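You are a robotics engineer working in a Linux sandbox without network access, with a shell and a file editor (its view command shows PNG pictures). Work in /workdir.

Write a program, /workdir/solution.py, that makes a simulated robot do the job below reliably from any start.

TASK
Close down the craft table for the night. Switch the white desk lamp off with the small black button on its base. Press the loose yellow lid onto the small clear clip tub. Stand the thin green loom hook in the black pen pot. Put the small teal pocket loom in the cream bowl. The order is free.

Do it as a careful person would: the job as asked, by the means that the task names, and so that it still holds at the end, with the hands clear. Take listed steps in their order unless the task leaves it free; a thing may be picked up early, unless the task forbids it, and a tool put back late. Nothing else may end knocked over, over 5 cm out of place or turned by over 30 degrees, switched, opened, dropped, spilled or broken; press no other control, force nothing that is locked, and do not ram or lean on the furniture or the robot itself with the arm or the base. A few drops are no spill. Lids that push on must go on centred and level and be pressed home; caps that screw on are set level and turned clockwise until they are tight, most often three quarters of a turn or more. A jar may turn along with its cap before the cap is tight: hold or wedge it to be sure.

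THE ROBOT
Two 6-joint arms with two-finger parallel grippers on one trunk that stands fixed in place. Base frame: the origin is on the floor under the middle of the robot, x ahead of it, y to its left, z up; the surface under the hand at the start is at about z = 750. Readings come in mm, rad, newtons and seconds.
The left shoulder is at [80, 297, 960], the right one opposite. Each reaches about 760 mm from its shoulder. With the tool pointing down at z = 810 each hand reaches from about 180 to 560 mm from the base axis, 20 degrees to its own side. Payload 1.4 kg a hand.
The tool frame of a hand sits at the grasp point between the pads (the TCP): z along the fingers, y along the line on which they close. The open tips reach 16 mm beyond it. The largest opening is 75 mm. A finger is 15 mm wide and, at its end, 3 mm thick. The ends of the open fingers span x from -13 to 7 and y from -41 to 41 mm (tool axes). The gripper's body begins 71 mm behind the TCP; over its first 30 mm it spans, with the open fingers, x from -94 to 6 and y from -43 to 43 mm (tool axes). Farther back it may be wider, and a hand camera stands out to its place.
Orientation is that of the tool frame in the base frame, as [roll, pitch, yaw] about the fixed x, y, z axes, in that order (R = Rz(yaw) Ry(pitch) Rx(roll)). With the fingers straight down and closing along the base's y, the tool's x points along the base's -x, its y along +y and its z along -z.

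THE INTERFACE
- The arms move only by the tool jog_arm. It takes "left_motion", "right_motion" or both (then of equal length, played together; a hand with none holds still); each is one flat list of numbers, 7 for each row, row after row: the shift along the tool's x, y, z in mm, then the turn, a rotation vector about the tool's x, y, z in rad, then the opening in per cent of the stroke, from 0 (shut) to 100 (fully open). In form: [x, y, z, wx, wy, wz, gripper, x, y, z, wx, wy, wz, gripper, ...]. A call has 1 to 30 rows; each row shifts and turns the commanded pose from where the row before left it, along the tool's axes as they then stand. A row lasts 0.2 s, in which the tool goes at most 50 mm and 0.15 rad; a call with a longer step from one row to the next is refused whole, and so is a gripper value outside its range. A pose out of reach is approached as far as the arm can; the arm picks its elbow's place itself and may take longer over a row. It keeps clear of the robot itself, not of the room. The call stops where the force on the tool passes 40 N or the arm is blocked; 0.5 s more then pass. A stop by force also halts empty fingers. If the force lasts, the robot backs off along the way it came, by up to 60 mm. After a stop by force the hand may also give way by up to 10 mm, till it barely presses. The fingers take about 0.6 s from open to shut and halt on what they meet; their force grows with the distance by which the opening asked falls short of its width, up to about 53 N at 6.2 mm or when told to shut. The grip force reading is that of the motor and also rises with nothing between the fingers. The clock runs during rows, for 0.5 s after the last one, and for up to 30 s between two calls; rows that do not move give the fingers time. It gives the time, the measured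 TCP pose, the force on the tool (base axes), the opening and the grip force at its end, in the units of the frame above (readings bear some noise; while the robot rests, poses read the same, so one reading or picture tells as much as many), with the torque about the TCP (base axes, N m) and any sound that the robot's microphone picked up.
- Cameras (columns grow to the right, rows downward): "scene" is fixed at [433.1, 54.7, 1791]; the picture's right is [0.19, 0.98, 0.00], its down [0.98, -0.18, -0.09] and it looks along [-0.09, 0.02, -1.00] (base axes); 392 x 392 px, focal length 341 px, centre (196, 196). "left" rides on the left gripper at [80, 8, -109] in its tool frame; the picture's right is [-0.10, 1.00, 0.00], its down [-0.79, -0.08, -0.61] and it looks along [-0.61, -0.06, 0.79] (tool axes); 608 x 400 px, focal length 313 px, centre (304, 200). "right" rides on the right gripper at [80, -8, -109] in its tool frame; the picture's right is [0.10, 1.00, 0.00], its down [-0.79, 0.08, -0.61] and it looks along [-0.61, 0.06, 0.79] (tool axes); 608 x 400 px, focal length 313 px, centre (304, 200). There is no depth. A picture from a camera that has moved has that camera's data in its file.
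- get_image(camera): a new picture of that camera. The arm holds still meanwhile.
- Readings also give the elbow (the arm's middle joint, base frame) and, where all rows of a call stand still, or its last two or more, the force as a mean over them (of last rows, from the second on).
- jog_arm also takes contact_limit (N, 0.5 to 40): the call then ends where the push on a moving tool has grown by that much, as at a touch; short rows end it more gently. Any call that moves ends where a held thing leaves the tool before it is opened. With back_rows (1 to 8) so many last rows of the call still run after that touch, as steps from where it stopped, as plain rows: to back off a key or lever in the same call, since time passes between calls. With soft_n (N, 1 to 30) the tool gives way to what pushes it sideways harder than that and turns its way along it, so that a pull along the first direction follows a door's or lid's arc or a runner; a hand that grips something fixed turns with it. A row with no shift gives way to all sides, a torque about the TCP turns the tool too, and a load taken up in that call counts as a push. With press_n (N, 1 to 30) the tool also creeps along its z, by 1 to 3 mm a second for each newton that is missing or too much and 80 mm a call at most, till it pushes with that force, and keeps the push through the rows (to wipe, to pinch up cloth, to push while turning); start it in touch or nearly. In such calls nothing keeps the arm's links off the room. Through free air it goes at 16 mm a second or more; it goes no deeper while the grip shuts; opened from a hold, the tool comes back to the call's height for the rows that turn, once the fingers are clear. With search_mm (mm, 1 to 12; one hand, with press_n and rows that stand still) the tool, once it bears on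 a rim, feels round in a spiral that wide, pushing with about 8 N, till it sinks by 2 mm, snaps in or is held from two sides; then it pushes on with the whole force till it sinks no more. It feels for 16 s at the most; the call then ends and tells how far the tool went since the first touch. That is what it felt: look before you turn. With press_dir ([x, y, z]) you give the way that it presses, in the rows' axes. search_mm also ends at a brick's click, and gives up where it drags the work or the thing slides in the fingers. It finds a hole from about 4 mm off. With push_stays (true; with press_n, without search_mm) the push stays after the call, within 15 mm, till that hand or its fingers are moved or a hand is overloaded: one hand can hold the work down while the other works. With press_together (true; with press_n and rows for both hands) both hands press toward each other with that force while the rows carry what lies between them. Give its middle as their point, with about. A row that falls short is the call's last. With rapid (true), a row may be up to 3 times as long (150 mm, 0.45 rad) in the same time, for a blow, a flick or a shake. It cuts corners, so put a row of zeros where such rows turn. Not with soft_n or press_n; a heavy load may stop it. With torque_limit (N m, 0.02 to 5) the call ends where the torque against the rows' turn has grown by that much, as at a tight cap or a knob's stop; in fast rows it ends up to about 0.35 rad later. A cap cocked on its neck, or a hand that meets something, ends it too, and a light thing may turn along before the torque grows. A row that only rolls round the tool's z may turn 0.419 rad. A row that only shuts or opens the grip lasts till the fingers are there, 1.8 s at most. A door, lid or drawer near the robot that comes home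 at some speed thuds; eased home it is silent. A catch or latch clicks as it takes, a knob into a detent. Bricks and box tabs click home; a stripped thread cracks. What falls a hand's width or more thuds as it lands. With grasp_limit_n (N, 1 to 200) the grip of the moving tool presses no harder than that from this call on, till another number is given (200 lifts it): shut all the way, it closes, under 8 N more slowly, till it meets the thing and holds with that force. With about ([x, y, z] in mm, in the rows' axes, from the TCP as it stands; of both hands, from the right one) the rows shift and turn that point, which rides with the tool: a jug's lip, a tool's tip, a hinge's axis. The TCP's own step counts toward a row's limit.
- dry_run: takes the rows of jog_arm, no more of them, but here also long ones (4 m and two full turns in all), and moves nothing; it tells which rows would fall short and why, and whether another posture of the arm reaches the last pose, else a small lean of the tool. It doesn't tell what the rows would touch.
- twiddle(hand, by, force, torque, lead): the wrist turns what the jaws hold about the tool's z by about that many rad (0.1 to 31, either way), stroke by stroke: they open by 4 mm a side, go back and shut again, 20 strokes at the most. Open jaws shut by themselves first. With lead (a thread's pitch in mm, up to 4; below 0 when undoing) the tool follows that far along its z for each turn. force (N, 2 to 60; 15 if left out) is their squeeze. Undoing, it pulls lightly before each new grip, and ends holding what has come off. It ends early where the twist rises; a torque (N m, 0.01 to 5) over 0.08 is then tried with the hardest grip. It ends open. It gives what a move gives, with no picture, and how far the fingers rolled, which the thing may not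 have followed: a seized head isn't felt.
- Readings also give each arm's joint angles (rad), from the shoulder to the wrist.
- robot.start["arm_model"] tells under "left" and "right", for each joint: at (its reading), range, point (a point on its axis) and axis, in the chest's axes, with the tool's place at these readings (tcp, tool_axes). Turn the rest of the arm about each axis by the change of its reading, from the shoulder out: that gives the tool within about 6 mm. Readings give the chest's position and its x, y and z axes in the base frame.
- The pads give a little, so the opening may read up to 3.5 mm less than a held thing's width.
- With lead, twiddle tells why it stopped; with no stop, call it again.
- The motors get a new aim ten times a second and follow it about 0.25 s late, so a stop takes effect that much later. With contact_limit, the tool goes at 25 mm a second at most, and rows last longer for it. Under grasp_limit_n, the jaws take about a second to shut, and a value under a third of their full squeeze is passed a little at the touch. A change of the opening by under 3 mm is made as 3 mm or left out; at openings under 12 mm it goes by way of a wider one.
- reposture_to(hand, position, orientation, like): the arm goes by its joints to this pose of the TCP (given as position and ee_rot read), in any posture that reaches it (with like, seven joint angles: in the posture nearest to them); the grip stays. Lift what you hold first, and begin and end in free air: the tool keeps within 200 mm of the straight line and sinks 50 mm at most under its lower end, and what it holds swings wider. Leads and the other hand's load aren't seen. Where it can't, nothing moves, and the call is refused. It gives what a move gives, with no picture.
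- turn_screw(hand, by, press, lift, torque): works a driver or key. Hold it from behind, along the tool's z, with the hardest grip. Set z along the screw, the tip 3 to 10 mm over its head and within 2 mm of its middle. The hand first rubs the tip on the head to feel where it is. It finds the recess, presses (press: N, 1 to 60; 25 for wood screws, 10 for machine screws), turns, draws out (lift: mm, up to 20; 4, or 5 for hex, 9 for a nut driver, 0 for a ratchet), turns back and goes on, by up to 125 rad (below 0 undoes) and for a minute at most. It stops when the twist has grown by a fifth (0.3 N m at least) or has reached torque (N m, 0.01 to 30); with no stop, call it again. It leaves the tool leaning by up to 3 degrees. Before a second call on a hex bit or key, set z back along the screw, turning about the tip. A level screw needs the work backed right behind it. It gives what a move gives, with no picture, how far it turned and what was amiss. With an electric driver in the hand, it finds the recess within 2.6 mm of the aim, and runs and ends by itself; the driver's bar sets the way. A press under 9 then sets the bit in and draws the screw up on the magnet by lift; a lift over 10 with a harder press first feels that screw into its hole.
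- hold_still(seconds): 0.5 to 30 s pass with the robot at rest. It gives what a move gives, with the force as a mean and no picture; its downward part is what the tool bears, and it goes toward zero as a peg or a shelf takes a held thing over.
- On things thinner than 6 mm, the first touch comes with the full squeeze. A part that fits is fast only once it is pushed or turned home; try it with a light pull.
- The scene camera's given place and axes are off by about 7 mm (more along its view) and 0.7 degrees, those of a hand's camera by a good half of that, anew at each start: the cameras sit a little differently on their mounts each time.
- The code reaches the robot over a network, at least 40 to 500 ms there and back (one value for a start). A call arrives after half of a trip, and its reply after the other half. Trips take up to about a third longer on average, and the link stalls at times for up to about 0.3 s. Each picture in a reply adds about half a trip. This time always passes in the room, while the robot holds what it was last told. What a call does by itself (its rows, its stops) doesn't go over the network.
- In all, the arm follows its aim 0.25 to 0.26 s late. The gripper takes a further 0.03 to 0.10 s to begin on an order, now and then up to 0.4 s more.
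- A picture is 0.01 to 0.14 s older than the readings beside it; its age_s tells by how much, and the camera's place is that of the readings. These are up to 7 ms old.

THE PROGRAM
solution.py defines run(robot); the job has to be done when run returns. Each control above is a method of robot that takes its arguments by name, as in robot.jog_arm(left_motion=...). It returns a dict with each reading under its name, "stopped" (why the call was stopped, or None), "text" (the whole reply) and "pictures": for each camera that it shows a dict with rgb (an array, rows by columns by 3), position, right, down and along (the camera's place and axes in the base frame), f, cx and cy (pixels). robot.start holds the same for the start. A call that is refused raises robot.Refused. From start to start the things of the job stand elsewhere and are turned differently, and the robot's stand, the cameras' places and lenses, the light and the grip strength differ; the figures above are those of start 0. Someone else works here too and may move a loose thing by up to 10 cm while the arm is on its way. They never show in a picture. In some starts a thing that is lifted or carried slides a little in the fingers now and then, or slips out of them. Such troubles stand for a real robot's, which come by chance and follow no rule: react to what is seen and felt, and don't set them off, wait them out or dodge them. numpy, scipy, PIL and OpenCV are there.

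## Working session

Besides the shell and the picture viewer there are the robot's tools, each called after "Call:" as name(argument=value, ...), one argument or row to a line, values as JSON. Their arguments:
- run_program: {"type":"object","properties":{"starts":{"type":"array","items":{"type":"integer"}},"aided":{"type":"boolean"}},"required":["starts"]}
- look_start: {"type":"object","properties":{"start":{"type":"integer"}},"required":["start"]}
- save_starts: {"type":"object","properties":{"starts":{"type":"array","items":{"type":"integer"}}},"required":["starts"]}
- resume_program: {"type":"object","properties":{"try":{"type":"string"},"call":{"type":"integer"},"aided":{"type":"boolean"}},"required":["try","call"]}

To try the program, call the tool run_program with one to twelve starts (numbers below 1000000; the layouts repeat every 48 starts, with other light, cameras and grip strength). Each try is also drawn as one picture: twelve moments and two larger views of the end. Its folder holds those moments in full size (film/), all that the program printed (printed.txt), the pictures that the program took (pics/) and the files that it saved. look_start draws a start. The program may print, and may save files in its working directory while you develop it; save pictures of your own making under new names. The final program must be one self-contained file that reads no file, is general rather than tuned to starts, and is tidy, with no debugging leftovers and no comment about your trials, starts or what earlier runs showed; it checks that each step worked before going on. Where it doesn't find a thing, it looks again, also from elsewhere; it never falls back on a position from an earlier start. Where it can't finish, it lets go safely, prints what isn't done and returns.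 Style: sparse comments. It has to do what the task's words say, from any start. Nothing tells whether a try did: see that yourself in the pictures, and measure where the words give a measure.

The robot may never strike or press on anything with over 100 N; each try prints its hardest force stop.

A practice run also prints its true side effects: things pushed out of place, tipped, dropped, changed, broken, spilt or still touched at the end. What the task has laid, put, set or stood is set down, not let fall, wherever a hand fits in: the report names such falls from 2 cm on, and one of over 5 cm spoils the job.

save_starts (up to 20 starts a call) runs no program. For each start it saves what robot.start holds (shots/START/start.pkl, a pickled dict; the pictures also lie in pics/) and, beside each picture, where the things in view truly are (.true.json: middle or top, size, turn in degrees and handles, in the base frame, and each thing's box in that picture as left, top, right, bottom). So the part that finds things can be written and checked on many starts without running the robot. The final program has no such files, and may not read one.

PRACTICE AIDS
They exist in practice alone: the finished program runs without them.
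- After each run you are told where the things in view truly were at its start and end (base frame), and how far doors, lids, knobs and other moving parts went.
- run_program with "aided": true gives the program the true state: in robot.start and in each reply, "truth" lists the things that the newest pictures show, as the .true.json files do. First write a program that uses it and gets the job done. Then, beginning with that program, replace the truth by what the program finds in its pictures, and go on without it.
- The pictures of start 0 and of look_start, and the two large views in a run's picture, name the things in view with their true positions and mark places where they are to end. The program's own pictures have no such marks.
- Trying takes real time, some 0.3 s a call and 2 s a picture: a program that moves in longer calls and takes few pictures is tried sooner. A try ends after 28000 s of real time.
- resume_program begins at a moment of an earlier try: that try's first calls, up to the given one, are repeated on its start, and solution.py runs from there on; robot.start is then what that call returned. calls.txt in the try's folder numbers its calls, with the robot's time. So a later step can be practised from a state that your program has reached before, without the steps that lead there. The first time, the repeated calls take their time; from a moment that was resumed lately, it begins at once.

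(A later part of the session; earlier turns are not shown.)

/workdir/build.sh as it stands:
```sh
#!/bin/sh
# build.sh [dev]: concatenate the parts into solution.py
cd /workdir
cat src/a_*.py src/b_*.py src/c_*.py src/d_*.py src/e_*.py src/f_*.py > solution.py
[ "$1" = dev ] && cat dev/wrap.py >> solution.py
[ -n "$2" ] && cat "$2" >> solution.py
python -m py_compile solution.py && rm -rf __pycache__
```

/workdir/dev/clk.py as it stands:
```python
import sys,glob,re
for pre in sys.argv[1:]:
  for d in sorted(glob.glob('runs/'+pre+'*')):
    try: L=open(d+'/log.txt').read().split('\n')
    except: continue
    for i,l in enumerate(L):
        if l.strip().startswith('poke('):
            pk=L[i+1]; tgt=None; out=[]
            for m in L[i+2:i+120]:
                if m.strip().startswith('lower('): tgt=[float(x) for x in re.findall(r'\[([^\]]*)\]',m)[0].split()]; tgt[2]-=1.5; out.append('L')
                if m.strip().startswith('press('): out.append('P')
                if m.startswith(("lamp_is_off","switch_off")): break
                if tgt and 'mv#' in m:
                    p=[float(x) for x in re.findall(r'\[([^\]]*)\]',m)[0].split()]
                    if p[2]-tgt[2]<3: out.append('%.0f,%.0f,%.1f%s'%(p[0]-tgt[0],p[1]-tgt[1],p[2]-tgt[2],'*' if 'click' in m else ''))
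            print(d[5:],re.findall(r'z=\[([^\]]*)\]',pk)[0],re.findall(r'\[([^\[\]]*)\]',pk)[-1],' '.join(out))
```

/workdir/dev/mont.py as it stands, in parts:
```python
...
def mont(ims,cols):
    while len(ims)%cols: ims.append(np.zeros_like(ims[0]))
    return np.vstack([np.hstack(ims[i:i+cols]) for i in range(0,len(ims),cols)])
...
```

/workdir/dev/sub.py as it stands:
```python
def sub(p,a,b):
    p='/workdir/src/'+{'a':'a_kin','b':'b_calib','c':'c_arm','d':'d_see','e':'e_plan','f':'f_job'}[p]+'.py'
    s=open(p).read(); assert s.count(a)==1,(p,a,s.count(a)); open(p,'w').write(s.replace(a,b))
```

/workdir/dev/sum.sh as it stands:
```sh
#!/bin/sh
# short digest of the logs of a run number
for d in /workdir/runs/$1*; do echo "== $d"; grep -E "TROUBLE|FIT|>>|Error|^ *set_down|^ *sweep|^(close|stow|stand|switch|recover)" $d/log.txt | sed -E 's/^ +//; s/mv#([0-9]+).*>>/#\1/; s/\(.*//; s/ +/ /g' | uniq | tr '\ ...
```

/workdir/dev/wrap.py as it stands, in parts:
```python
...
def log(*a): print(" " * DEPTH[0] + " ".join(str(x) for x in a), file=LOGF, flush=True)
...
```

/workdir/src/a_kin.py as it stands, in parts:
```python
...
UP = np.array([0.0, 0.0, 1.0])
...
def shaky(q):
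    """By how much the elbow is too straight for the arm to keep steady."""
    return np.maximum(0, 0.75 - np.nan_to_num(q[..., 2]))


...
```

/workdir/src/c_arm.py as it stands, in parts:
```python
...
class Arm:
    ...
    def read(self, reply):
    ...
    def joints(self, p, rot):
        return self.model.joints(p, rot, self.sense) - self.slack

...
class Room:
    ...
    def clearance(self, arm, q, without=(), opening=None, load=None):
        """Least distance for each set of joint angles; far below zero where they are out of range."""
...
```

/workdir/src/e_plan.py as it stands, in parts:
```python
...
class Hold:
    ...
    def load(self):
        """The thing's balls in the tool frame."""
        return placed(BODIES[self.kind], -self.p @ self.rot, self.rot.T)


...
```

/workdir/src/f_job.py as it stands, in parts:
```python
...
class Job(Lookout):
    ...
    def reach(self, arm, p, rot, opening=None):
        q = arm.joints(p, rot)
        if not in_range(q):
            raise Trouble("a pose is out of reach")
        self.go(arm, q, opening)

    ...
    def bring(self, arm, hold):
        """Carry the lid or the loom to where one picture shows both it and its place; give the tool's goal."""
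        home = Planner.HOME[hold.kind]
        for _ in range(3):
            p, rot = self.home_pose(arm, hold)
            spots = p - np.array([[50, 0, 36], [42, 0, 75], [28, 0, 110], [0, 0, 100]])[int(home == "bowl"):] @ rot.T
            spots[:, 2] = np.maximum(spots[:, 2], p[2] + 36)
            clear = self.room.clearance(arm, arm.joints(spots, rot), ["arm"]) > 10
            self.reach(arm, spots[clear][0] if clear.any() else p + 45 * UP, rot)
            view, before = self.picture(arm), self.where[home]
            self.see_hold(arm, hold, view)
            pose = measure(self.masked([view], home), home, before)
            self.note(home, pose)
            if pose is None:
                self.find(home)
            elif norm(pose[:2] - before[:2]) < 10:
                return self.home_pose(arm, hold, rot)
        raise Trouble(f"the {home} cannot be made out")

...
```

Call:
run_program(
  starts=[110,111,112,113,114,116,117,118],
)

```text
start 110: the program ran to its end; ended at 331 s after 167 calls; force stops 0; side effects: none; picture: runs/055_start110/film.png
truly, at the start (base frame, mm): desk lamp switch middle [720.0, 83.0, 772.0], slid to -0.0 (shut 0.0, open 2.0); clip tub middle [384.0, 131.0, 765.0], turned -176.0 degrees; spare loom hook middle [236.0, 131.0, 753.0], turned -120.0 degrees; pen pot top [214.0, -101.0, 754.0], turned -166.0 degrees; pocket loom middle [457.0, 51.0, 761.0], turned -177.0 degrees; sorting bowl top [351.0, -212.0, 757.0], turned -110.0 degrees; pencil middle [222.0, -70.0, 839.0], turned -104.0 degrees; pen middle [233.0, -122.0, 825.0], turned 130.0 degrees; marker pen middle [231.0, -99.0, 821.0], turned -59.0 degrees; pen middle [193.0, -81.0, 825.0], turned -46.0 degrees; pen middle [186.0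, -107.0, 825.0], turned 16.0 degrees; pen pot middle [214.0, -101.0, 799.0], turned -166.0 degrees; sorting bowl middle [351.0, -212.0, 769.0], turned -110.0 degrees; C-clip middle [376.0, 142.0, 755.0], turned 14.0 degrees; C-clip middle [378.0, 119.0, 755.0], turned -1.0 degrees; lid middle [540.0, 150.0, 755.0], turned -90.0 degrees
truly, at the end (base frame, mm): desk lamp switch middle [720.0, 83.0, 772.0], slid to -0.0 (shut 0.0, open 2.0); spare loom hook middle [214.0, -107.0, 806.0], turned 161.0 degrees; pen pot top [214.0, -101.0, 754.0], turned -166.0 degrees; pocket loom middle [353.0, -211.0, 776.0], turned -165.0 degrees; sorting bowl top [351.0, -212.0, 757.0], turned -110.0 degrees; pencil middle [205.0, -132.0, 839.0], turned 75.0 degrees; sorting bowl middle [351.0, -212.0, 769.0], turned -110.0 degrees; pen middle [233.0, -122.0, 825.0], turned 128.0 degrees; pen middle [186.0, -107.0, 825.0], turned 16.0 degrees; marker pen middle [231.0, -98.0, 822.0], turned -99.0 degrees; pencil middle [222.0, -70.0, 839.0], turned -104.0 degrees; pen middle [193.0, -81.0, 825.0], turned -46.0 degrees; pen pot middle [214.0, -101.0, 799.0], turned -166.0 degrees; lid middle [387.0, 130.0, 778.0], turned -122.0 degrees; kitchen scale middle [300.0, -650.0, 759.0], turned -90.0 degrees; loom hook middle [538.0, -442.0, 753.0], turned 48.0 degrees
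truly, parts that move: desk lamp switch slides from 0 (shut) to 2 (open) mm: -0 at the start, -0 to 0.9 on the way, -0 at the end; band box lid turns from 0 (shut) to 115 (open) degrees: 115 at the start, 115 to 115 on the way, 115 at the end
All done.

start 111: the program ran to its end; ended at 381 s after 210 calls; force stops 0; side effects: none; picture: runs/055_start111/film.png
truly, at the start (base frame, mm): desk lamp switch middle [670.0, 83.0, 772.0], slid to -0.0 (shut 0.0, open 2.0); clip tub middle [376.0, 134.0, 765.0], turned 6.0 degrees; spare loom hook middle [227.0, 279.0, 753.0], turned -11.0 degrees; pen pot top [256.0, -20.0, 754.0], turned 21.0 degrees; pocket loom middle [394.0, 38.0, 761.0], turned -143.0 degrees; sorting bowl top [237.0, -181.0, 757.0], turned -47.0 degrees; pen middle [279.0, -37.0, 825.0], turned 141.0 degrees; pen middle [283.0, -11.0, 825.0], turned -157.0 degrees; pencil middle [261.0, 12.0, 839.0], turned -98.0 degrees; marker pen middle [240.0, -24.0, 821.0], turned 127.0 degrees; pen pot middle [256.0, -20.0, 799.0], turned 21.0 degrees; C-clip middle [368.0, 145.0, 755.0], turned 73.0 degrees; C-clip middle [381.0, 146.0, 755.0], turned -179.0 degrees; C-clip middle [363.0, 132.0, 755.0], turned -112.0 degrees; sorting bowl middle [237.0, -181.0, 769.0], turned -47.0 degrees; C-clip middle [390.0, 136.0, 755.0], turned -44.0 degrees
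truly, at the end (base frame, mm): desk lamp switch middle [670.0, 83.0, 772.0], slid to -0.0 (shut 0.0, open 2.0); clip tub middle [378.0, 133.0, 765.0], turned 8.0 degrees; spare loom hook middle [278.0, -20.0, 815.0], turned 178.0 degrees; pen pot top [256.0, -20.0, 754.0], turned 21.0 degrees; pocket loom middle [236.0, -181.0, 776.0], turned -116.0 degrees; sorting bowl top [237.0, -181.0, 757.0], turned -47.0 degrees; sorting bowl middle [237.0, -181.0, 769.0], turned -47.0 degrees; lid middle [378.0, 133.0, 778.0], turned -125.0 degrees; pencil middle [251.0, -52.0, 839.0], turned 83.0 degrees; loom hook middle [488.0, -442.0, 753.0], turned 48.0 degrees; pen middle [279.0, -37.0, 825.0], turned 141.0 degrees; kitchen scale middle [250.0, -650.0, 759.0], turned -90.0 degrees; marker pen middle [240.0, -24.0, 821.0], turned 127.0 degrees; pencil middle [261.0, 12.0, 839.0], turned -98.0 degrees; loose blue loom band middle [394.0, -621.0, 751.0]; pen middle [283.0, -10.0, 825.0], turned -152.0 degrees
truly, parts that move: desk lamp switch slides from 0 (shut) to 2 (open) mm: -0 at the start, -0 to 0.4 on the way, -0 at the end
All done.

start 112: the program ran to its end; ended at 395 s after 195 calls; force stops 0; side effects: none; picture: runs/055_start112/film.png
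truly, at the start (base frame, mm): desk lamp switch middle [670.0, 133.0, 772.0], slid to -0.0 (shut 0.0, open 2.0); clip tub middle [400.0, 348.0, 765.0], turned -87.0 degrees; spare loom hook middle [284.0, 254.0, 753.0], turned -157.0 degrees; pen pot top [250.0, 71.0, 754.0], turned -83.0 degrees; pocket loom middle [351.0, 64.0, 761.0], turned -128.0 degrees; sorting bowl top [242.0, -89.0, 757.0], turned -92.0 degrees; pen middle [273.0, 87.0, 825.0], turned -147.0 degrees; pencil middle [221.0, 83.0, 839.0], turned -21.0 degrees; marker pen middle [250.0, 88.0, 821.0], turned 23.0 degrees; pencil middle [279.0, 59.0, 839.0], turned 158.0 degrees; pen middle [228.0, 53.0, 825.0], turned 37.0 degrees; pen middle [252.0, 43.0, 825.0], turned 99.0 degrees; pen pot middle [250.0, 71.0, 799.0], turned -83.0 degrees; loom hook middle [488.0, -392.0, 753.0], turned 48.0 degrees; loose blue loom band middle [415.0, -550.0, 751.0]; lid middle [490.0, 200.0, 755.0], turned -90.0 degrees
truly, at the end (base frame, mm): clip tub middle [401.0, 347.0, 765.0], turned -86.0 degrees; spare loom hook middle [239.0, 80.0, 810.0], turned -66.0 degrees; pen pot top [250.0, 71.0, 754.0], turned -83.0 degrees; pocket loom middle [242.0, -88.0, 776.0], turned 91.0 degrees; sorting bowl top [242.0, -89.0, 757.0], turned -92.0 degrees; lid middle [401.0, 347.0, 778.0], turned -115.0 degrees; pencil middle [221.0, 83.0, 839.0], turned -21.0 degrees; pen middle [273.0, 87.0, 825.0], turned -147.0 degrees; loom hook middle [488.0, -392.0, 753.0], turned 48.0 degrees; marker pen middle [250.0, 88.0, 821.0], turned 23.0 degrees; kitchen scale middle [250.0, -600.0, 759.0], turned -90.0 degrees; pencil middle [279.0, 59.0, 839.0], turned 158.0 degrees; loose blue loom band middle [394.0,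 -571.0, 751.0]; sorting bowl middle [242.0, -89.0, 769.0], turned -92.0 degrees; pen middle [228.0, 53.0, 825.0], turned 37.0 degrees; pen pot middle [250.0, 71.0, 799.0], turned -83.0 degrees
truly, parts that move: desk lamp switch slides from 0 (shut) to 2 (open) mm: -0 at the start, -0 to 1.3 on the way, -0 at the end
All done.

start 113: the program ran to its end; ended at 405 s after 226 calls; force stops 0; side effects: none; picture: runs/055_start113/film.png
truly, at the start (base frame, mm): desk lamp switch middle [768.0, 392.0, 772.0], slid to -0.0 (shut 0.0, open 2.0); clip tub middle [402.0, 273.0, 765.0], turned 88.0 degrees; spare loom hook middle [401.0, 149.0, 753.0], turned -30.0 degrees; pen pot top [499.0, -74.0, 754.0], turned 103.0 degrees; pocket loom middle [713.0, 67.0, 761.0], turned 160.0 degrees; sorting bowl top [677.0, -111.0, 757.0], turned -114.0 degrees; pencil middle [468.0, -65.0, 839.0], turned -16.0 degrees; pen middle [477.0, -93.0, 825.0], turned 39.0 degrees; pen middle [493.0, -46.0, 825.0], turned -75.0 degrees; marker pen middle [500.0, -91.0, 821.0], turned -151.0 degrees; pen middle [519.0, -54.0, 825.0], turned -137.0 degrees; pencil middle [529.0, -83.0, 839.0], turned 165.0 degrees; pen pot middle [499.0, -74.0, 799.0], turned 103.0 degrees; lid middle [594.0, 311.0, 755.0], turned -45.0 degrees
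truly, at the end (base frame, mm): spare loom hook middle [504.0, -54.0, 814.0], turned -112.0 degrees; pen pot top [499.0, -74.0, 754.0], turned 103.0 degrees; pocket loom middle [679.0, -111.0, 775.0], turned -165.0 degrees; sorting bowl top [678.0, -111.0, 757.0], turned -114.0 degrees; lid middle [403.0, 273.0, 778.0], turned -57.0 degrees; pen middle [477.0, -93.0, 825.0], turned 39.0 degrees; pencil middle [468.0, -65.0, 839.0], turned -16.0 degrees; marker pen middle [500.0, -91.0, 821.0], turned -151.0 degrees; box lid middle [360.0, 757.0, 957.0], turned -37.0 degrees; pencil middle [529.0, -83.0, 839.0], turned 165.0 degrees; gift box middle [360.0, 757.0, 908.0], turned -37.0 degrees; pen middle [493.0, -46.0, 825.0], turned -72.0 degrees; pen pot middle [499.0, -74.0, 799.0], turned 103.0 degrees; pen middle [519.0, -54.0, 825.0], turned -137.0 degrees
truly, parts that move: desk lamp switch slides from 0 (shut) to 2 (open) mm: -0 at the start, -0 to 0.9 on the way, -0 at the end; band drawer slides from 0 (shut) to 280 (open) mm: 0 at the start, 0 to 0 on the way, 0 at the end
All done.

start 114: the program ran to its end; ended at 322 s after 174 calls; force stops 0; side effects: none; picture: runs/055_start114/film.png
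truly, at the start (base frame, mm): desk lamp switch middle [639.0, -450.0, 772.0], slid to -0.0 (shut 0.0, open 2.0); clip tub middle [407.0, -233.0, 765.0], turned -45.0 degrees; spare loom hook middle [479.0, -20.0, 753.0], turned 91.0 degrees; pen pot top [322.0, -164.0, 754.0], turned -138.0 degrees; pocket loom middle [381.0, -347.0, 761.0], turned -141.0 degrees; sorting bowl top [207.0, -469.0, 757.0], turned 11.0 degrees; pencil middle [315.0, -133.0, 839.0], turned -76.0 degrees; pen middle [295.0, -156.0, 825.0], turned -18.0 degrees; marker pen middle [336.0, -155.0, 821.0], turned -32.0 degrees; pen middle [301.0, -182.0, 825.0], turned 44.0 degrees; pen middle [349.0, -174.0, 825.0], turned 158.0 degrees; pencil middle [329.0, -195.0, 839.0], turned 103.0 degrees; pen pot middle [322.0, -164.0, 799.0], turned -138.0 degrees; sorting bowl middle [207.0, -469.0, 769.0], turned 11.0 degrees; peg loom middle [338.0, -667.0, 761.0], turned 36.0 degrees; lid middle [559.0, -276.0, 755.0], turned -135.0 degrees
truly, at the end (base frame, mm): desk lamp switch middle [639.0, -450.0, 772.0], slid to -0.0 (shut 0.0, open 2.0); clip tub middle [402.0, -236.0, 765.0], turned -44.0 degrees; spare loom hook middle [323.0, -150.0, 811.0], turned -120.0 degrees; pen pot top [322.0, -164.0, 754.0], turned -138.0 degrees; pocket loom middle [206.0, -469.0, 776.0], turned 105.0 degrees; sorting bowl top [207.0, -470.0, 757.0], turned 11.0 degrees; pencil middle [329.0, -195.0, 839.0], turned 103.0 degrees; pen middle [301.0, -182.0, 825.0], turned 44.0 degrees; sorting bowl middle [207.0, -470.0, 769.0], turned 11.0 degrees; pen middle [295.0, -156.0, 825.0], turned -18.0 degrees; pen middle [349.0, -174.0, 825.0], turned 158.0 degrees; pencil middle [315.0, -133.0, 839.0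], turned -76.0 degrees; marker pen middle [336.0, -155.0, 821.0], turned -32.0 degrees; lid middle [402.0, -236.0, 778.0], turned 161.0 degrees; pen pot middle [322.0, -164.0, 799.0], turned -138.0 degrees; peg loom middle [338.0, -667.0, 761.0], turned 36.0 degrees
truly, parts that move: desk lamp switch slides from 0 (shut) to 2 (open) mm: -0 at the start, -0 to 0.8 on the way, -0 at the end; band drawer slides from 0 (shut) to 280 (open) mm: 0 at the start, 0 to 0 on the way, 0 at the end
All done.

start 116: the program ran to its end; ended at 290 s after 165 calls; force stops 0; side effects: none; picture: runs/055_start116/film.png
truly, at the start (base frame, mm): desk lamp switch middle [720.0, 133.0, 772.0], slid to -0.0 (shut 0.0, open 2.0); clip tub middle [353.0, 263.0, 765.0], turned -145.0 degrees; spare loom hook middle [238.0, 254.0, 753.0], turned 141.0 degrees; pen pot top [277.0, 6.0, 754.0], turned -5.0 degrees; pocket loom middle [409.0, 35.0, 761.0], turned -112.0 degrees; sorting bowl top [410.0, -136.0, 757.0], turned 16.0 degrees; pencil middle [259.0, -21.0, 839.0], turned 57.0 degrees; pencil middle [295.0, 32.0, 839.0], turned -124.0 degrees; pen middle [290.0, -20.0, 825.0], turned 115.0 degrees; pen middle [305.0, 3.0, 825.0], turned 177.0 degrees; pen middle [266.0, 32.0, 825.0], turned -69.0 degrees; marker pen middle [261.0, 9.0, 821.0], turned 102.0 degrees; pen pot middle [277.0, 6.0, 799.0], turned -5.0 degrees; C-clip middle [352.0, 276.0, 755.0], turned -50.0 degrees; C-clip middle [341.0, 269.0, 755.0], turned 44.0 degrees; C-clip middle [364.0, 271.0, 755.0], turned 96.0 degrees
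truly, at the end (base frame, mm): spare loom hook middle [297.0, -3.0, 815.0], turned 158.0 degrees; pen pot top [277.0, 6.0, 754.0], turned -5.0 degrees; pocket loom middle [410.0, -136.0, 776.0], turned -150.0 degrees; sorting bowl top [410.0, -136.0, 757.0], turned 16.0 degrees; lid middle [353.0, 263.0, 778.0], turned -123.0 degrees; kitchen scale middle [300.0, -600.0, 759.0], turned -90.0 degrees; sorting bowl middle [410.0, -136.0, 769.0], turned 16.0 degrees; pencil middle [295.0, 32.0, 839.0], turned -124.0 degrees; kitchen scale tare button middle [214.0, -655.0, 769.0], slid to -0.0 (shut 0.0, open 2.0); pen middle [266.0, 32.0, 825.0], turned -69.0 degrees; loom hook middle [538.0, -392.0, 753.0], turned 48.0 degrees; pencil middle [259.0, -21.0, 839.0], turned 57.0 degrees; pen middle [290.0, -20.0, 825.0], turned 115.0 degrees; marker pen middle [261.0, 9.0, 821.0], turned 102.0 degrees; pen middle [305.0, 3.0, 825.0], turned 179.0 degrees; pen pot middle [277.0, 6.0, 799.0], turned -5.0 degrees
truly, parts that move: desk lamp switch slides from 0 (shut) to 2 (open) mm: -0 at the start, -0 to -0 on the way, -0 at the end; kitchen scale tare button slides from 0 (shut) to 2 (open) mm: -0 at the start, -0 to -0 on the way, -0 at the end
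All done.

start 117: the program ran to its end; ended at 336 s after 173 calls; force stops 0; side effects: none; picture: runs/055_start117/film.png
truly, at the start (base frame, mm): desk lamp switch middle [770.0, 133.0, 772.0], slid to -0.0 (shut 0.0, open 2.0); clip tub middle [467.0, 204.0, 765.0], turned 79.0 degrees; spare loom hook middle [395.0, 311.0, 753.0], turned 40.0 degrees; pen pot top [252.0, 98.0, 754.0], turned -164.0 degrees; pocket loom middle [527.0, 54.0, 761.0], turned 96.0 degrees; sorting bowl top [398.0, -140.0, 757.0], turned -171.0 degrees; pencil middle [245.0, 67.0, 839.0], turned 77.0 degrees; pencil middle [259.0, 129.0, 839.0], turned -101.0 degrees; pen middle [272.0, 78.0, 825.0], turned 132.0 degrees; pen middle [225.0, 91.0, 825.0], turned 18.0 degrees; pen middle [230.0, 117.0, 825.0], turned -44.0 degrees; marker pen middle [269.0, 101.0, 821.0], turned -57.0 degrees; pen pot middle [252.0, 98.0, 799.0], turned -164.0 degrees; sorting bowl middle [398.0, -140.0, 769.0], turned -171.0 degrees; band drawer middle [392.0, 30.0, 651.0], slid to 0.0 (shut 0.0, open 280.0); lid middle [590.0, 200.0, 755.0], turned -90.0 degrees
truly, at the end (base frame, mm): desk lamp switch middle [770.0, 133.0, 772.0], slid to -0.0 (shut 0.0, open 2.0); clip tub middle [468.0, 204.0, 765.0], turned 78.0 degrees; spare loom hook middle [257.0, 90.0, 816.0], turned 152.0 degrees; pen pot top [252.0, 98.0, 754.0], turned -164.0 degrees; pocket loom middle [399.0, -141.0, 776.0], turned 120.0 degrees; sorting bowl top [398.0, -141.0, 757.0], turned -171.0 degrees; pencil middle [259.0, 129.0, 839.0], turned -101.0 degrees; pen middle [230.0, 117.0, 825.0], turned -44.0 degrees; marker pen middle [269.0, 101.0, 821.0], turned -65.0 degrees; pen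 middle [225.0, 91.0, 825.0], turned 18.0 degrees; pen middle [272.0, 78.0, 825.0], turned 132.0 degrees; pencil middle [245.0, 67.0, 839.0], turned 77.0 degrees; pen pot middle [252.0, 98.0, 799.0], turned -164.0 degrees; lid middle [468.0, 204.0, 778.0], turned -113.0 degrees; kitchen scale middle [350.0, -600.0, 759.0], turned -90.0 degrees; sorting bowl middle [398.0, -141.0, 769.0], turned -171.0 degrees
truly, parts that move: desk lamp switch slides from 0 (shut) to 2 (open) mm: -0 at the start, -0 to 0.6 on the way, -0 at the end; band drawer slides from 0 (shut) to 280 (open) mm: 0 at the start, 0 to 0 on the way, 0 at the end; kitchen scale tare button slides from 0 (shut) to 2 (open) mm: -0 at the start, -0 to -0 on the way, -0 at the end
All done.

start 118: the program ran to its end; ended at 374 s after 190 calls; force stops 0; side effects: none; picture: runs/055_start118/film.png
truly, at the start (base frame, mm): desk lamp switch middle [720.0, 133.0, 772.0], slid to -0.0 (shut 0.0, open 2.0); clip tub middle [358.0, 313.0, 765.0], turned 175.0 degrees; spare loom hook middle [313.0, 196.0, 753.0], turned -108.0 degrees; pocket loom middle [423.0, 142.0, 761.0], turned 114.0 degrees; sorting bowl top [464.0, -135.0, 757.0], turned 5.0 degrees; pencil middle [247.0, -16.0, 839.0], turned 147.0 degrees; pen middle [247.0, 15.0, 825.0], turned -155.0 degrees; pencil middle [195.0, 20.0, 839.0], turned -34.0 degrees; marker pen middle [217.0, -14.0, 821.0], turned -169.0 degrees; pen middle [224.0, 30.0, 825.0], turned -93.0 degrees; pen pot middle [221.0, 2.0, 799.0], turned 85.0 degrees; C-clip middle [350.0, 302.0, 755.0], turned -10.0 degrees; C-clip middle [364.0, 301.0, 755.0], turned -118.0 degrees; C-clip middle [345.0, 314.0, 755.0], turned 125.0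 degrees; C-clip middle [371.0, 312.0, 755.0], turned 57.0 degrees; C-clip middle [352.0, 325.0, 755.0], turned 5.0 degrees
truly, at the end (base frame, mm): desk lamp switch middle [720.0, 133.0, 772.0], slid to -0.0 (shut 0.0, open 2.0); spare loom hook middle [230.0, 17.0, 813.0], turned -123.0 degrees; pocket loom middle [465.0, -137.0, 776.0], turned 119.0 degrees; sorting bowl top [465.0, -137.0, 757.0], turned 5.0 degrees; lid middle [354.0, 313.0, 778.0], turned -102.0 degrees; kitchen scale middle [300.0, -600.0, 759.0], turned -90.0 degrees; kitchen scale tare button middle [214.0, -655.0, 769.0], slid to -0.0 (shut 0.0, open 2.0); pen middle [224.0, 30.0, 825.0], turned -92.0 degrees; loom hook middle [538.0, -392.0, 753.0], turned 48.0 degrees; pencil middle [195.0, 20.0, 839.0], turned -34.0 degrees; pencil middle [247.0, -16.0, 839.0], turned 147.0 degrees; pen middle [247.0, 15.0, 825.0], turned -155.0 degrees; sorting bowl middle [465.0, -137.0, 769.0], turned 5.0 degrees; marker pen middle [217.0, -15.0, 821.0], turned -168.0 degrees; pen middle [195.0, -9.0, 825.0], turned 21.0 degrees; pen pot middle [221.0, 2.0, 799.0], turned 85.0 degrees
truly, parts that move: desk lamp switch slides from 0 (shut) to 2 (open) mm: -0 at the start, -0 to 0.6 on the way, -0 at the end; kitchen scale tare button slides from 0 (shut) to 2 (open) mm: -0 at the start, -0 to -0 on the way, -0 at the end
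All done.
```

```bash
cd /workdir; sh dev/sum.sh 055 400; python dev/clk.py 055 | cut -c1-170; ls runs/055_start110/film | tr '\n' ' '; cat > dev/ends.py <<'EOF'
import sys,glob,cv2,numpy as np
sys.path.insert(0,'/workdir/dev');from mont import mont
ims=[]
for pre in sys.argv[1:]:
    for d in sorted(glob.glob('/workdir/runs/'+pre+'*')):
        f=sorted(glob.glob(d+'/film/*.png')); a,b=[cv2.resize(cv2.imread(x),(230,230),interpolation=cv2.INTER_AREA) for x in (f[0],f[11])]
        im=np.hstack([a,b]); cv2.putText(im,d.split('start')[1],(3,16),0,.6,(0,0,255),2); ims.append(im)
cv2.imwrite('/workdir/dev/m.png',mont(ims,4))
EOF
python dev/ends.py 055
```

```text
== /workdir/runs/055_start110
sweep;switch_off;#48 None ['heard: click'];close_tub;#92 None ['heard: snap'];stow_loom;stand_hook;

== /workdir/runs/055_start111
sweep;switch_off;#55 None ['heard: click'];close_tub;#104 None ['heard: snap'];stow_loom;stand_hook;set_down;

== /workdir/runs/055_start112
sweep;switch_off;#54 None ['heard: click'];close_tub;#96 None ['heard: snap'];stow_loom;stand_hook;set_down;

== /workdir/runs/055_start113
sweep;switch_off;#61 None ['heard: click'];close_tub;#98 None ['heard: snap'];stow_loom;set_down;stand_hook;set_down;

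== /workdir/runs/055_start114
sweep;switch_off;#54 None ['heard: click'];close_tub;#101 None ['heard: snap'];stow_loom;stand_hook;

== /workdir/runs/055_start116
sweep;switch_off;#47 None ['heard: click'];close_tub;#91 None ['heard: snap'];stow_loom;stand_hook;

== /workdir/runs/055_start117
sweep;switch_off;#49 None ['heard: click'];close_tub;#92 None ['heard: snap'];stow_loom;stand_hook;

== /workdir/runs/055_start118
sweep;switch_off;#47 None ['heard: click'];close_tub;#87 None ['heard: snap'];stow_loom;stand_hook;set_down;

055_start110  0.75 -0.25 -0.61  7.5  -2.49 15.7  L -1,1,2.4 -1,1,-2.9* P -1,1,-3.1
055_start111  0.66 -0.24 -0.71  7.5  -2.36 15.7  L -1,-1,2.1 P -2,0,-0.6 -2,1,-0.5 -2,1,-0.3 -2,1,-0.4 -2,1,-0.6 -2,1,-1.0* -1,1,-0.2
055_start112  0.65 -0.19 -0.74  7.5 -2.3 15.7 L -4,1,-1.0 P -3,1,-1.0 -4,1,-1.1 -4,0,-1.2 -4,1,-1.2 -4,0,-1.3 -4,1,-2.2 -4,-0,-2.3 -4,1,-2.4* -3,1,-0.5
055_start113  0.89  0.19 -0.42  7.5  -2.87 15.7  L -2,-1,-0.3 P -3,-1,-1.2 -3,-1,-1.1 -3,-1,-1.1 -3,-1,-1.1 -3,-1,-1.4 -3,-1,-1.6 -3,-0,-2.0 -3,-0,-2.4* -2,-0,-0.1
055_start114  0.62 -0.15 -0.77  7.5   2.24 15.7  L 1,0,2.8 1,0,0.5 P -0,-0,-1.0 -0,-0,-1.2 -1,0,-1.7 -1,0,-2.0 -1,0,-1.9 -1,-0,-2.6 -1,-1,-2.6* -1,-1,-2.1
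055_start116  0.74 -0.19 -0.64  7.5  -2.45 15.7  L -1,-2,0.9 P -1,-0,-0.4* -2,-1,-0.8
055_start117  0.87 -0.2  -0.46  7.5  -2.86 15.7  L -2,0,-0.8 P -2,1,-2.1 -2,1,-2.2 -2,1,-2.0 -2,1,-2.4* -1,1,-1.1
055_start118  0.74 -0.18 -0.64  7.5  -2.45 15.7  L -2,-0,1.7 P -2,-1,1.6 -3,-0,-1.0 -1,1,-2.2* -1,0,-1.3
00_0s.png 01_19s.png 02_40s.png 03_68s.png 04_91s.png 05_108s.png 06_134s.png 07_165s.png 08_193s.png 09_235s.png 10_282s.png 11_331s.png 
```

View /workdir/dev/m.png

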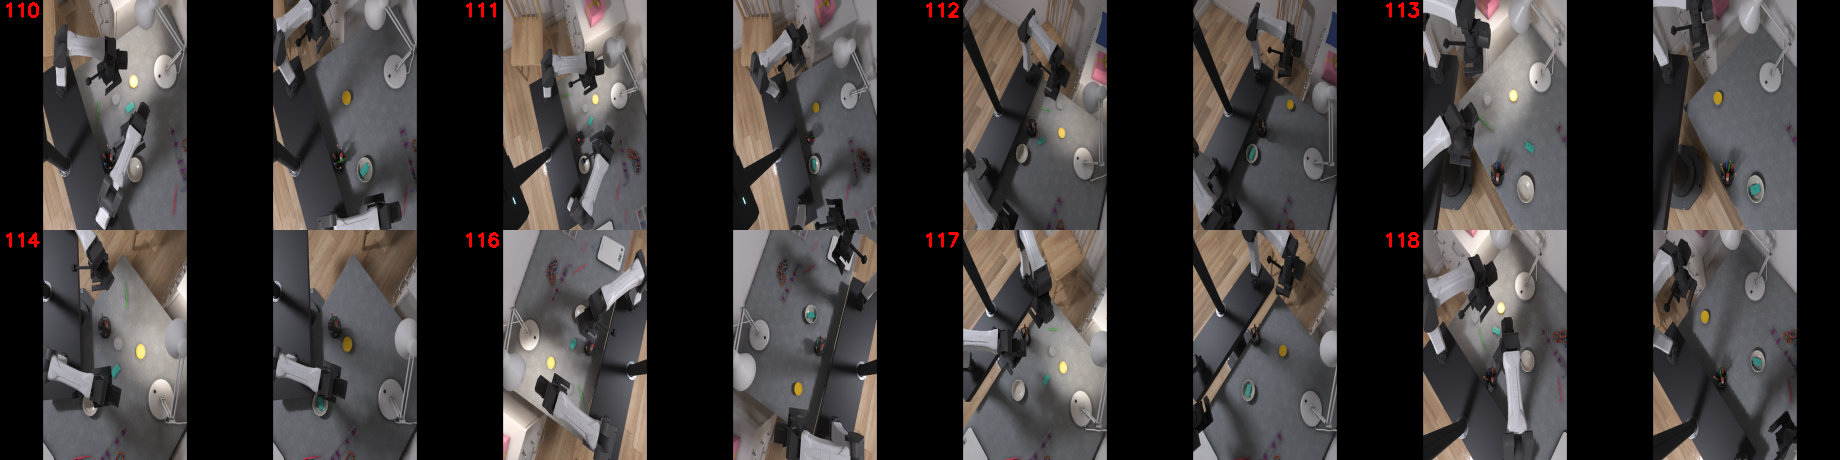

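```bash
cd /workdir; cat runs/037_start127/printed.txt; awk '/^stow_loom/{n++} n>=1' runs/037_start127/log.txt | awk '/^stand_hook/{exit} 1' | grep -E "TROUBLE|fetch|pick|set_down|=> \[(left|right)|measure|=> \[[0-9]|stow|recover|lower|=> -?[0-9]|pic " | cut -c1-140 | head -90
```

```text
Setback: the loom has been moved.
Setback: the loom is not where it was.
Setback: the fingers did not get down beside the loom.
All done.
stow_loom() #114
     => [left, right] 0.0s
    pic 27 right ties 3 slack [-0.5 -0.1 -0.1 -0.2  0.1  0.6]
   measure([view], bowl, [ 610.08 -136.86]) #118
 fetch(loom) #118
      => [left, right] 0.0s
     pic 28 left ties 6 slack [-0.  -0.2  0.6  1.   1.3  1.1]
    measure([view], loom, [626.16 152.43]) #121
     => [626.6  153.23  -1.39] 0.1s
  fetch(loom, arr(24, 3)) #121
   => [left, Hold(loom [-5.5  0.  16.5] tilt 47), 2, [[485. 105. 750.], R(z=[0. 0. 1.])]] 5.6s
  pick(left, Hold(loom [-5.5  0.  16.5] tilt 47), 2) #121
   pic 29 left ties 5 slack [-0.1  0.5  0.3  0.5  1.8  0.4]
   measure([view], loom, [626.6  153.23  -1.39], [626.6  153.23  -1.39]) #124
    => [605.89 207.92  -1.32] 0.3s
   TROUBLE the loom has been moved
  TROUBLE the loom has been moved
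 TROUBLE the loom has been moved
recover() #124
loom_is_stowed() #124
   => [left, right] 0.0s
  pic 30 right ties 4 slack [-0.3  0.7 -1.4 -0.2 -0.7  0.7]
 measure([view], bowl, [ 610.81 -137.05    0.  ]) #129
stow_loom() #129
     => [left, right] 0.0s
    pic 31 right ties 5 slack [-0.3  0.6  0.6 -0.3 -0.6  0.2]
   measure([view], bowl, [ 610.81 -137.05]) #131
 fetch(loom) #131
      => [left, right] 0.0s
     pic 32 left ties 5 slack [ 0.1 -6.6 -6.5 -5.5  1.1  0.3]
    measure([view], loom, [605.89 207.92]) #136
     => [603.02 208.13  -1.32] 0.0s
  fetch(loom, arr(24, 3)) #136
   => [left, Hold(loom [-4.1  0.  17.4] tilt 36), 0, [[485. 175. 750.], R(z=[0. 0. 1.])]] 4.6s
  pick(left, Hold(loom [-4.1  0.  17.4] tilt 36), 0) #136
   pic 33 left ties 0 slack [0. 0. 0. 0. 0. 0.]
   measure([view], loom, [603.02 208.13  -1.32], [603.02 208.13  -1.32]) #140
   TROUBLE the loom is not where it was
  TROUBLE the loom is not where it was
 TROUBLE the loom is not where it was
recover() #140
loom_is_stowed() #142
   => [left, right] 0.0s
  pic 34 right ties 4 slack [ 0.   0.   0.2  0.4 -0.1  0.8]
 measure([view], bowl, [ 610.74 -136.73    0.  ]) #147
stow_loom() #147
     => [left, right] 0.0s
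    pic 35 right ties 5 slack [-0.  -0.2  0.4 -0.1 -1.   0.3]
   measure([view], bowl, [ 610.74 -136.73]) #149
 fetch(loom) #149
      => [left, right] 0.0s
     pic 36 left ties 6 slack [-0.7  0.7  4.8  6.4 -1.6 -2. ]
    measure([view], loom, [603.02 208.13]) #154
     => [606.74 208.37  -1.32] 0.0s
  fetch(loom, arr(24, 3)) #154
   => [left, Hold(loom [-4.9  0.  17. ] tilt 42), 2, [[520. 140. 750.], R(z=[0. 0. 1.])]] 2.5s
  pick(left, Hold(loom [-4.9  0.  17. ] tilt 42), 2) #154
   pic 37 left ties 3 slack [-1.2 -0.9 -3.  -1.8  0.7  1.2]
   measure([view], loom, [606.74 208.37  -1.32], [606.74 208.37  -1.32]) #157
    => [606.54 208.96  -1.32] 0.0s
   lower(left, [604.23 213.24 766.99], R(z=[ 0.32 -0.59 -0.74])) #160
    => 3.26 9.5s
   TROUBLE the fingers did not get down beside the loom
  TROUBLE the fingers did not get down beside the loom
 TROUBLE the fingers did not get down beside the loom
recover() #169
loom_is_stowed() #171
   => [left, right] 0.0s
  pic 38 right ties 6 slack [-0.3 -0.6  0.2  0.4 -0.5  0.6]
 measure([view], bowl, [ 609.53 -136.38    0.  ]) #175
```

```bash
cd /workdir; grep -B26 "TROUBLE the loom is not in the fingers" runs/037_start99/log.txt | head -34 | cut -c1-150
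```

```text
     mv#116 l t242 [456.7  34.8 855. ] F [-7.1  4.6  0. ] o74.5 g0 lag [ 11  14 -19   2  -2   8]
     pic 25 left ties 6 slack [ 0.7  0.6 -0.4  0.1  0.9  0.4]
     => [view] 10.0s
    measure([view], loom, [465.65  22.22]) #117
     => [466.42  22.46  -0.15] 0.0s
    => True 10.0s
  fetch(loom, arr(24, 3)) #117
   => [right, Hold(loom [-0.  -2.2 17.6] tilt 20), 0, [[450. -70. 750.], R(z=[0. 0. 1.])]] 9.0s
  pick(right, Hold(loom [-0.  -2.2 17.6] tilt 20), 0) #117
   mv#118 l t251 [349.  164.7 960.6] F [ 6.  -1.9  0.8] o74.5 g0 lag [ -1 -15  12   3  -8  -6]
   mv#119 l t254 [247.2 361.2 986.6] F [ 4.6 -0.2  2.3] o74.5 g0 lag [ 2 -1  7 -6  4 -3]
   mv#120 r t258 [463.8   1.5 834.9] F [-6.1 -3.7 -0.3] o75.1 g0 lag [  5  16 -10   1  -9  -8]
   pic 26 right ties 5 slack [-0.7 -0.5  0.9 -0.3  0.5 -0.8]
   measure([view], loom, [466.42  22.46  -0.15], [466.42  22.46  -0.15]) #121
    => [466.68  22.51  -0.16] 0.0s
   mv#122 r t262 [464.   18.8 780.5] F [-5.3 -4.2  1.9] o75.1 g0 lag [  8  18 -20   2  11   7]
   settle(right, [466.32  20.31 782.62], R(z=[ 0.05  0.34 -0.94]), 1.50) #122
    mv#123 r t263 [466.9  22.  782.4] F [-5.4 -4.6  1. ] o75.1 g0 lag [  5  12 -10   6   9   8]
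    mv#124 r t264 [466.3  20.1 781.6] F [ 1.5  1.4 -1.3] o75.1 g0 lag [  0 -17   0   3  -2   6]
   mv#125 r t266 [467.   20.  773.1] F [ 5.2  4.4 -0.2] o75.1 g0 lag [ 1 15  2 -1 -6 -5]
   lower(right, [466.32  20.31 767.62], R(z=[ 0.05  0.34 -0.94])) #125
    mv#126 r t267 [465.   20.3 770.3] F [ 1.2 -0.4  1.4] o75.1 g0 lag [ -1  14   3  -4 -11  -6]
    mv#127 r t268 [464.8  20.6 768.1] F [-2.9 -1.   1.8] o75.1 g0 lag [ -4  15   0  -6 -12  -7]
    => 0.48 2.5s
   set_grip(right, 0) #127
    mv#128 r t273 [465.5  21.2 767.2] F [-3.4 -2.4  1.6] o0.0 g0 lag [-2 13 -1  0 -4 -3]
   TROUBLE the loom is not in the fingers as it should be
  TROUBLE the loom is not in the fingers as it should be
 TROUBLE the loom is not in the fingers as it should be
```

```bash
cd /workdir; grep -A60 "TROUBLE the loom is not in the fingers" runs/037_start99/log.txt | grep -E "measure|=> \[[0-9]|hints" | head -12 | cut -c1-150; export OPENBLAS_NUM_THREADS=1; python - <<'EOF'
import pickle, numpy as np, glob
np.set_printoptions(precision=2, suppress=True, linewidth=220)
M=pickle.load(open('/tmp/moves.pkl','rb'))
for d in sorted(glob.glob('runs/055*')): M[d]=pickle.load(open(d+'/log.pkl','rb'))['moves']
for d,mv in M.items():
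    if d[5:8] not in ('035','037','055'): continue
    low=[(i,round(m[2][2],2),int(m[8])) for i,m in enumerate(mv) if m[2][2]<0.72]
    if low: print(d[5:],len(low),[(a,float(b),c) for a,b,c in low[::max(1,len(low)//6)]])
EOF
```

```text
 measure([view], bowl, [ 257.64 -147.16    0.  ]) #134
   measure([view], bowl, [ 257.64 -147.16]) #136
    measure([view], loom, [466.68  22.51]) #140
     => [425.82  96.63  -0.36] 0.3s
   measure([view], loom, [425.82  96.63  -0.36], [425.82  96.63  -0.36]) #144
    => [425.6   96.68  -0.36] 0.0s
035_start103 1 [(40, 0.59, 847)]
035_start129 1 [(59, 0.6, 843)]
035_start355 13 [(20, 0.53, 795), (22, 0.54, 785), (24, 0.52, 790), (26, 0.51, 781), (28, 0.52, 781), (30, 0.53, 780), (32, 0.56, 811)]
035_start64 1 [(105, 0.51, 857)]
035_start83 6 [(51, 0.72, 855), (85, 0.68, 849), (100, 0.66, 855), (126, 0.68, 857), (130, 0.69, 906), (131, 0.36, 850)]
037_start100 10 [(104, 0.55, 828), (105, 0.58, 803), (106, 0.58, 802), (107, 0.59, 796), (108, 0.57, 796), (109, 0.6, 795), (110, 0.59, 794), (111, 0.56, 787), (112, 0.58, 781), (113, 0.61, 838)]
037_start101 2 [(41, 0.69, 853), (42, 0.66, 852)]
037_start102 3 [(18, 0.61, 879), (19, 0.6, 877), (77, 0.65, 841)]
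037_start104 3 [(17, 0.5, 896), (18, 0.51, 891), (52, 0.59, 848)]
037_start106 24 [(18, 0.66, 897), (23, 0.68, 797), (27, 0.67, 791), (35, 0.63, 895), (40, 0.68, 794), (44, 0.67, 789)]
037_start108 1 [(79, 0.61, 846)]
037_start127 17 [(101, 0.44, 839), (103, 0.4, 857), (105, 0.64, 817), (107, 0.67, 862), (116, 0.47, 856), (200, 0.49, 838), (205, 0.67, 782), (208, 0.69, 769), (211, 0.57, 812)]
037_start99 2 [(52, 0.64, 852), (120, 0.43, 891)]
055_start112 1 [(92, 0.53, 856)]
055_start113 8 [(86, 0.42, 786), (87, 0.54, 777), (88, 0.5, 782), (89, 0.54, 765), (90, 0.54, 765), (91, 0.52, 804), (166, 0.61, 1018), (167, 0.51, 1085)]
055_start116 1 [(38, 0.72, 855)]
```

```bash
cd /workdir; grep -E "mv#" runs/055_start112/log.txt | sed -n '93p' | cut -c1-60; n=$(grep -E "mv#" runs/055_start112/log.txt | sed -n '93p' | grep -o "mv#[0-9]*"); grep -B14 -A8 "$n " runs/055_start112/log.txt | cut -c1-150
```

```text
  mv#121 l t253 [ 239.  -133.8  856.1] F [-4.1 11.6 -1.8] o3
    => [348.5   59.04   0.9 ] 0.0s
   mv#113 l t236 [349.1  57.3 781.3] F [0.  0.9 1.3] o56.1 g0 lag [ 6  2 11 -3  2  3]
   settle(left, [348.5   59.04 781.  ], R(z=[ 0.  0. -1.]), 1.50) #113
    mv#114 l t237 [348.2  58.5 780.3] F [ 3.  -2.4 -1.8] o56.1 g0 lag [  0 -22  12  -2  -6  -1]
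   mv#115 l t239 [346.7  60.6 769.7] F [-1.4  1.   2. ] o56.1 g0 lag [ 1  7  2 -1 -6  9]
   lower(left, [348.5   59.04 766.  ], R(z=[ 0.  0. -1.])) #115
    mv#116 l t240 [348.3  58.9 767.9] F [-2.9  2.4  1.3] o56.1 g0 lag [ 4  7 -7 -3 -4  4]
    mv#117 l t241 [348.9  57.9 766.1] F [ 2.  -0.3  1.6] o56.1 g0 lag [ 3  8  4  1  4 -2]
    => 0.13 1.9s
   set_grip(left, 0) #117
    mv#118 l t243 [348.5  59.6 765.2] F [-0.1  0.   2.1] o33.2 g25 lag [ 5  5  4 -3  4  4]
   mv#119 l t245 [347.7  60.7 805.5] F [ 0.2 -1.4 -2.3] o33.2 g25 lag [  1 -18  -8   5   5  -2]
  => [left, Hold(loom [ 0.4  0.  15.2] tilt 0)] 37.0s
 bring(left, Hold(loom [ 0.4  0.  15.2] tilt 0)) #119
  mv#121 l t253 [ 239.  -133.8  856.1] F [-4.1 11.6 -1.8] o33.2 g26 lag [  6  12 -12   2  -1  -3]
  pic 27 left ties 5 slack [-0.9 -0.   0.   0.1 -0.1 -0.8]
  see_hold(left, Hold(loom [ 0.4  0.  15.2] tilt 0), view) #122
   => 0.00 0.0s
  measure([view], bowl, [237.5  -92.04   0.  ]) #122
   => [237.37 -92.42   0.  ] 0.1s
  => [[237.37 -92.85 780.2 ], R(z=[ 0.  0. -1.])] 12.2s
 mv#123 l t257 [235.8 -93.9 819.4] F [ 1.7 -7.2  0. ] o33.2 g25 lag [ -2 -12  -8   8  -1  -7]
 mv#124 l t258 [238.1 -92.7 791.8] F [-2.7  4.7  1.4] o33.2 g25 lag [ 0 17 -6  5  0 -4]
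```

```bash
cd /workdir; python - <<'EOF'
exec(open('dev/sub.py').read())
sub('f','''            clear = self.room.clearance(arm, arm.joints(spots, rot), ["arm"]) > 10
            self.reach(arm, spots[clear][0] if clear.any() else p + 45 * UP, rot)
''','''            q = arm.joints(spots, rot)
            clear = self.room.clearance(arm, q, ["arm"]) > 10
            self.reach(arm, spots[clear][shaky(q[clear]).argmin()] if clear.any() else p + 45 * UP, rot)
''')
EOF
./build.sh dev
```

```text
(no output)
```

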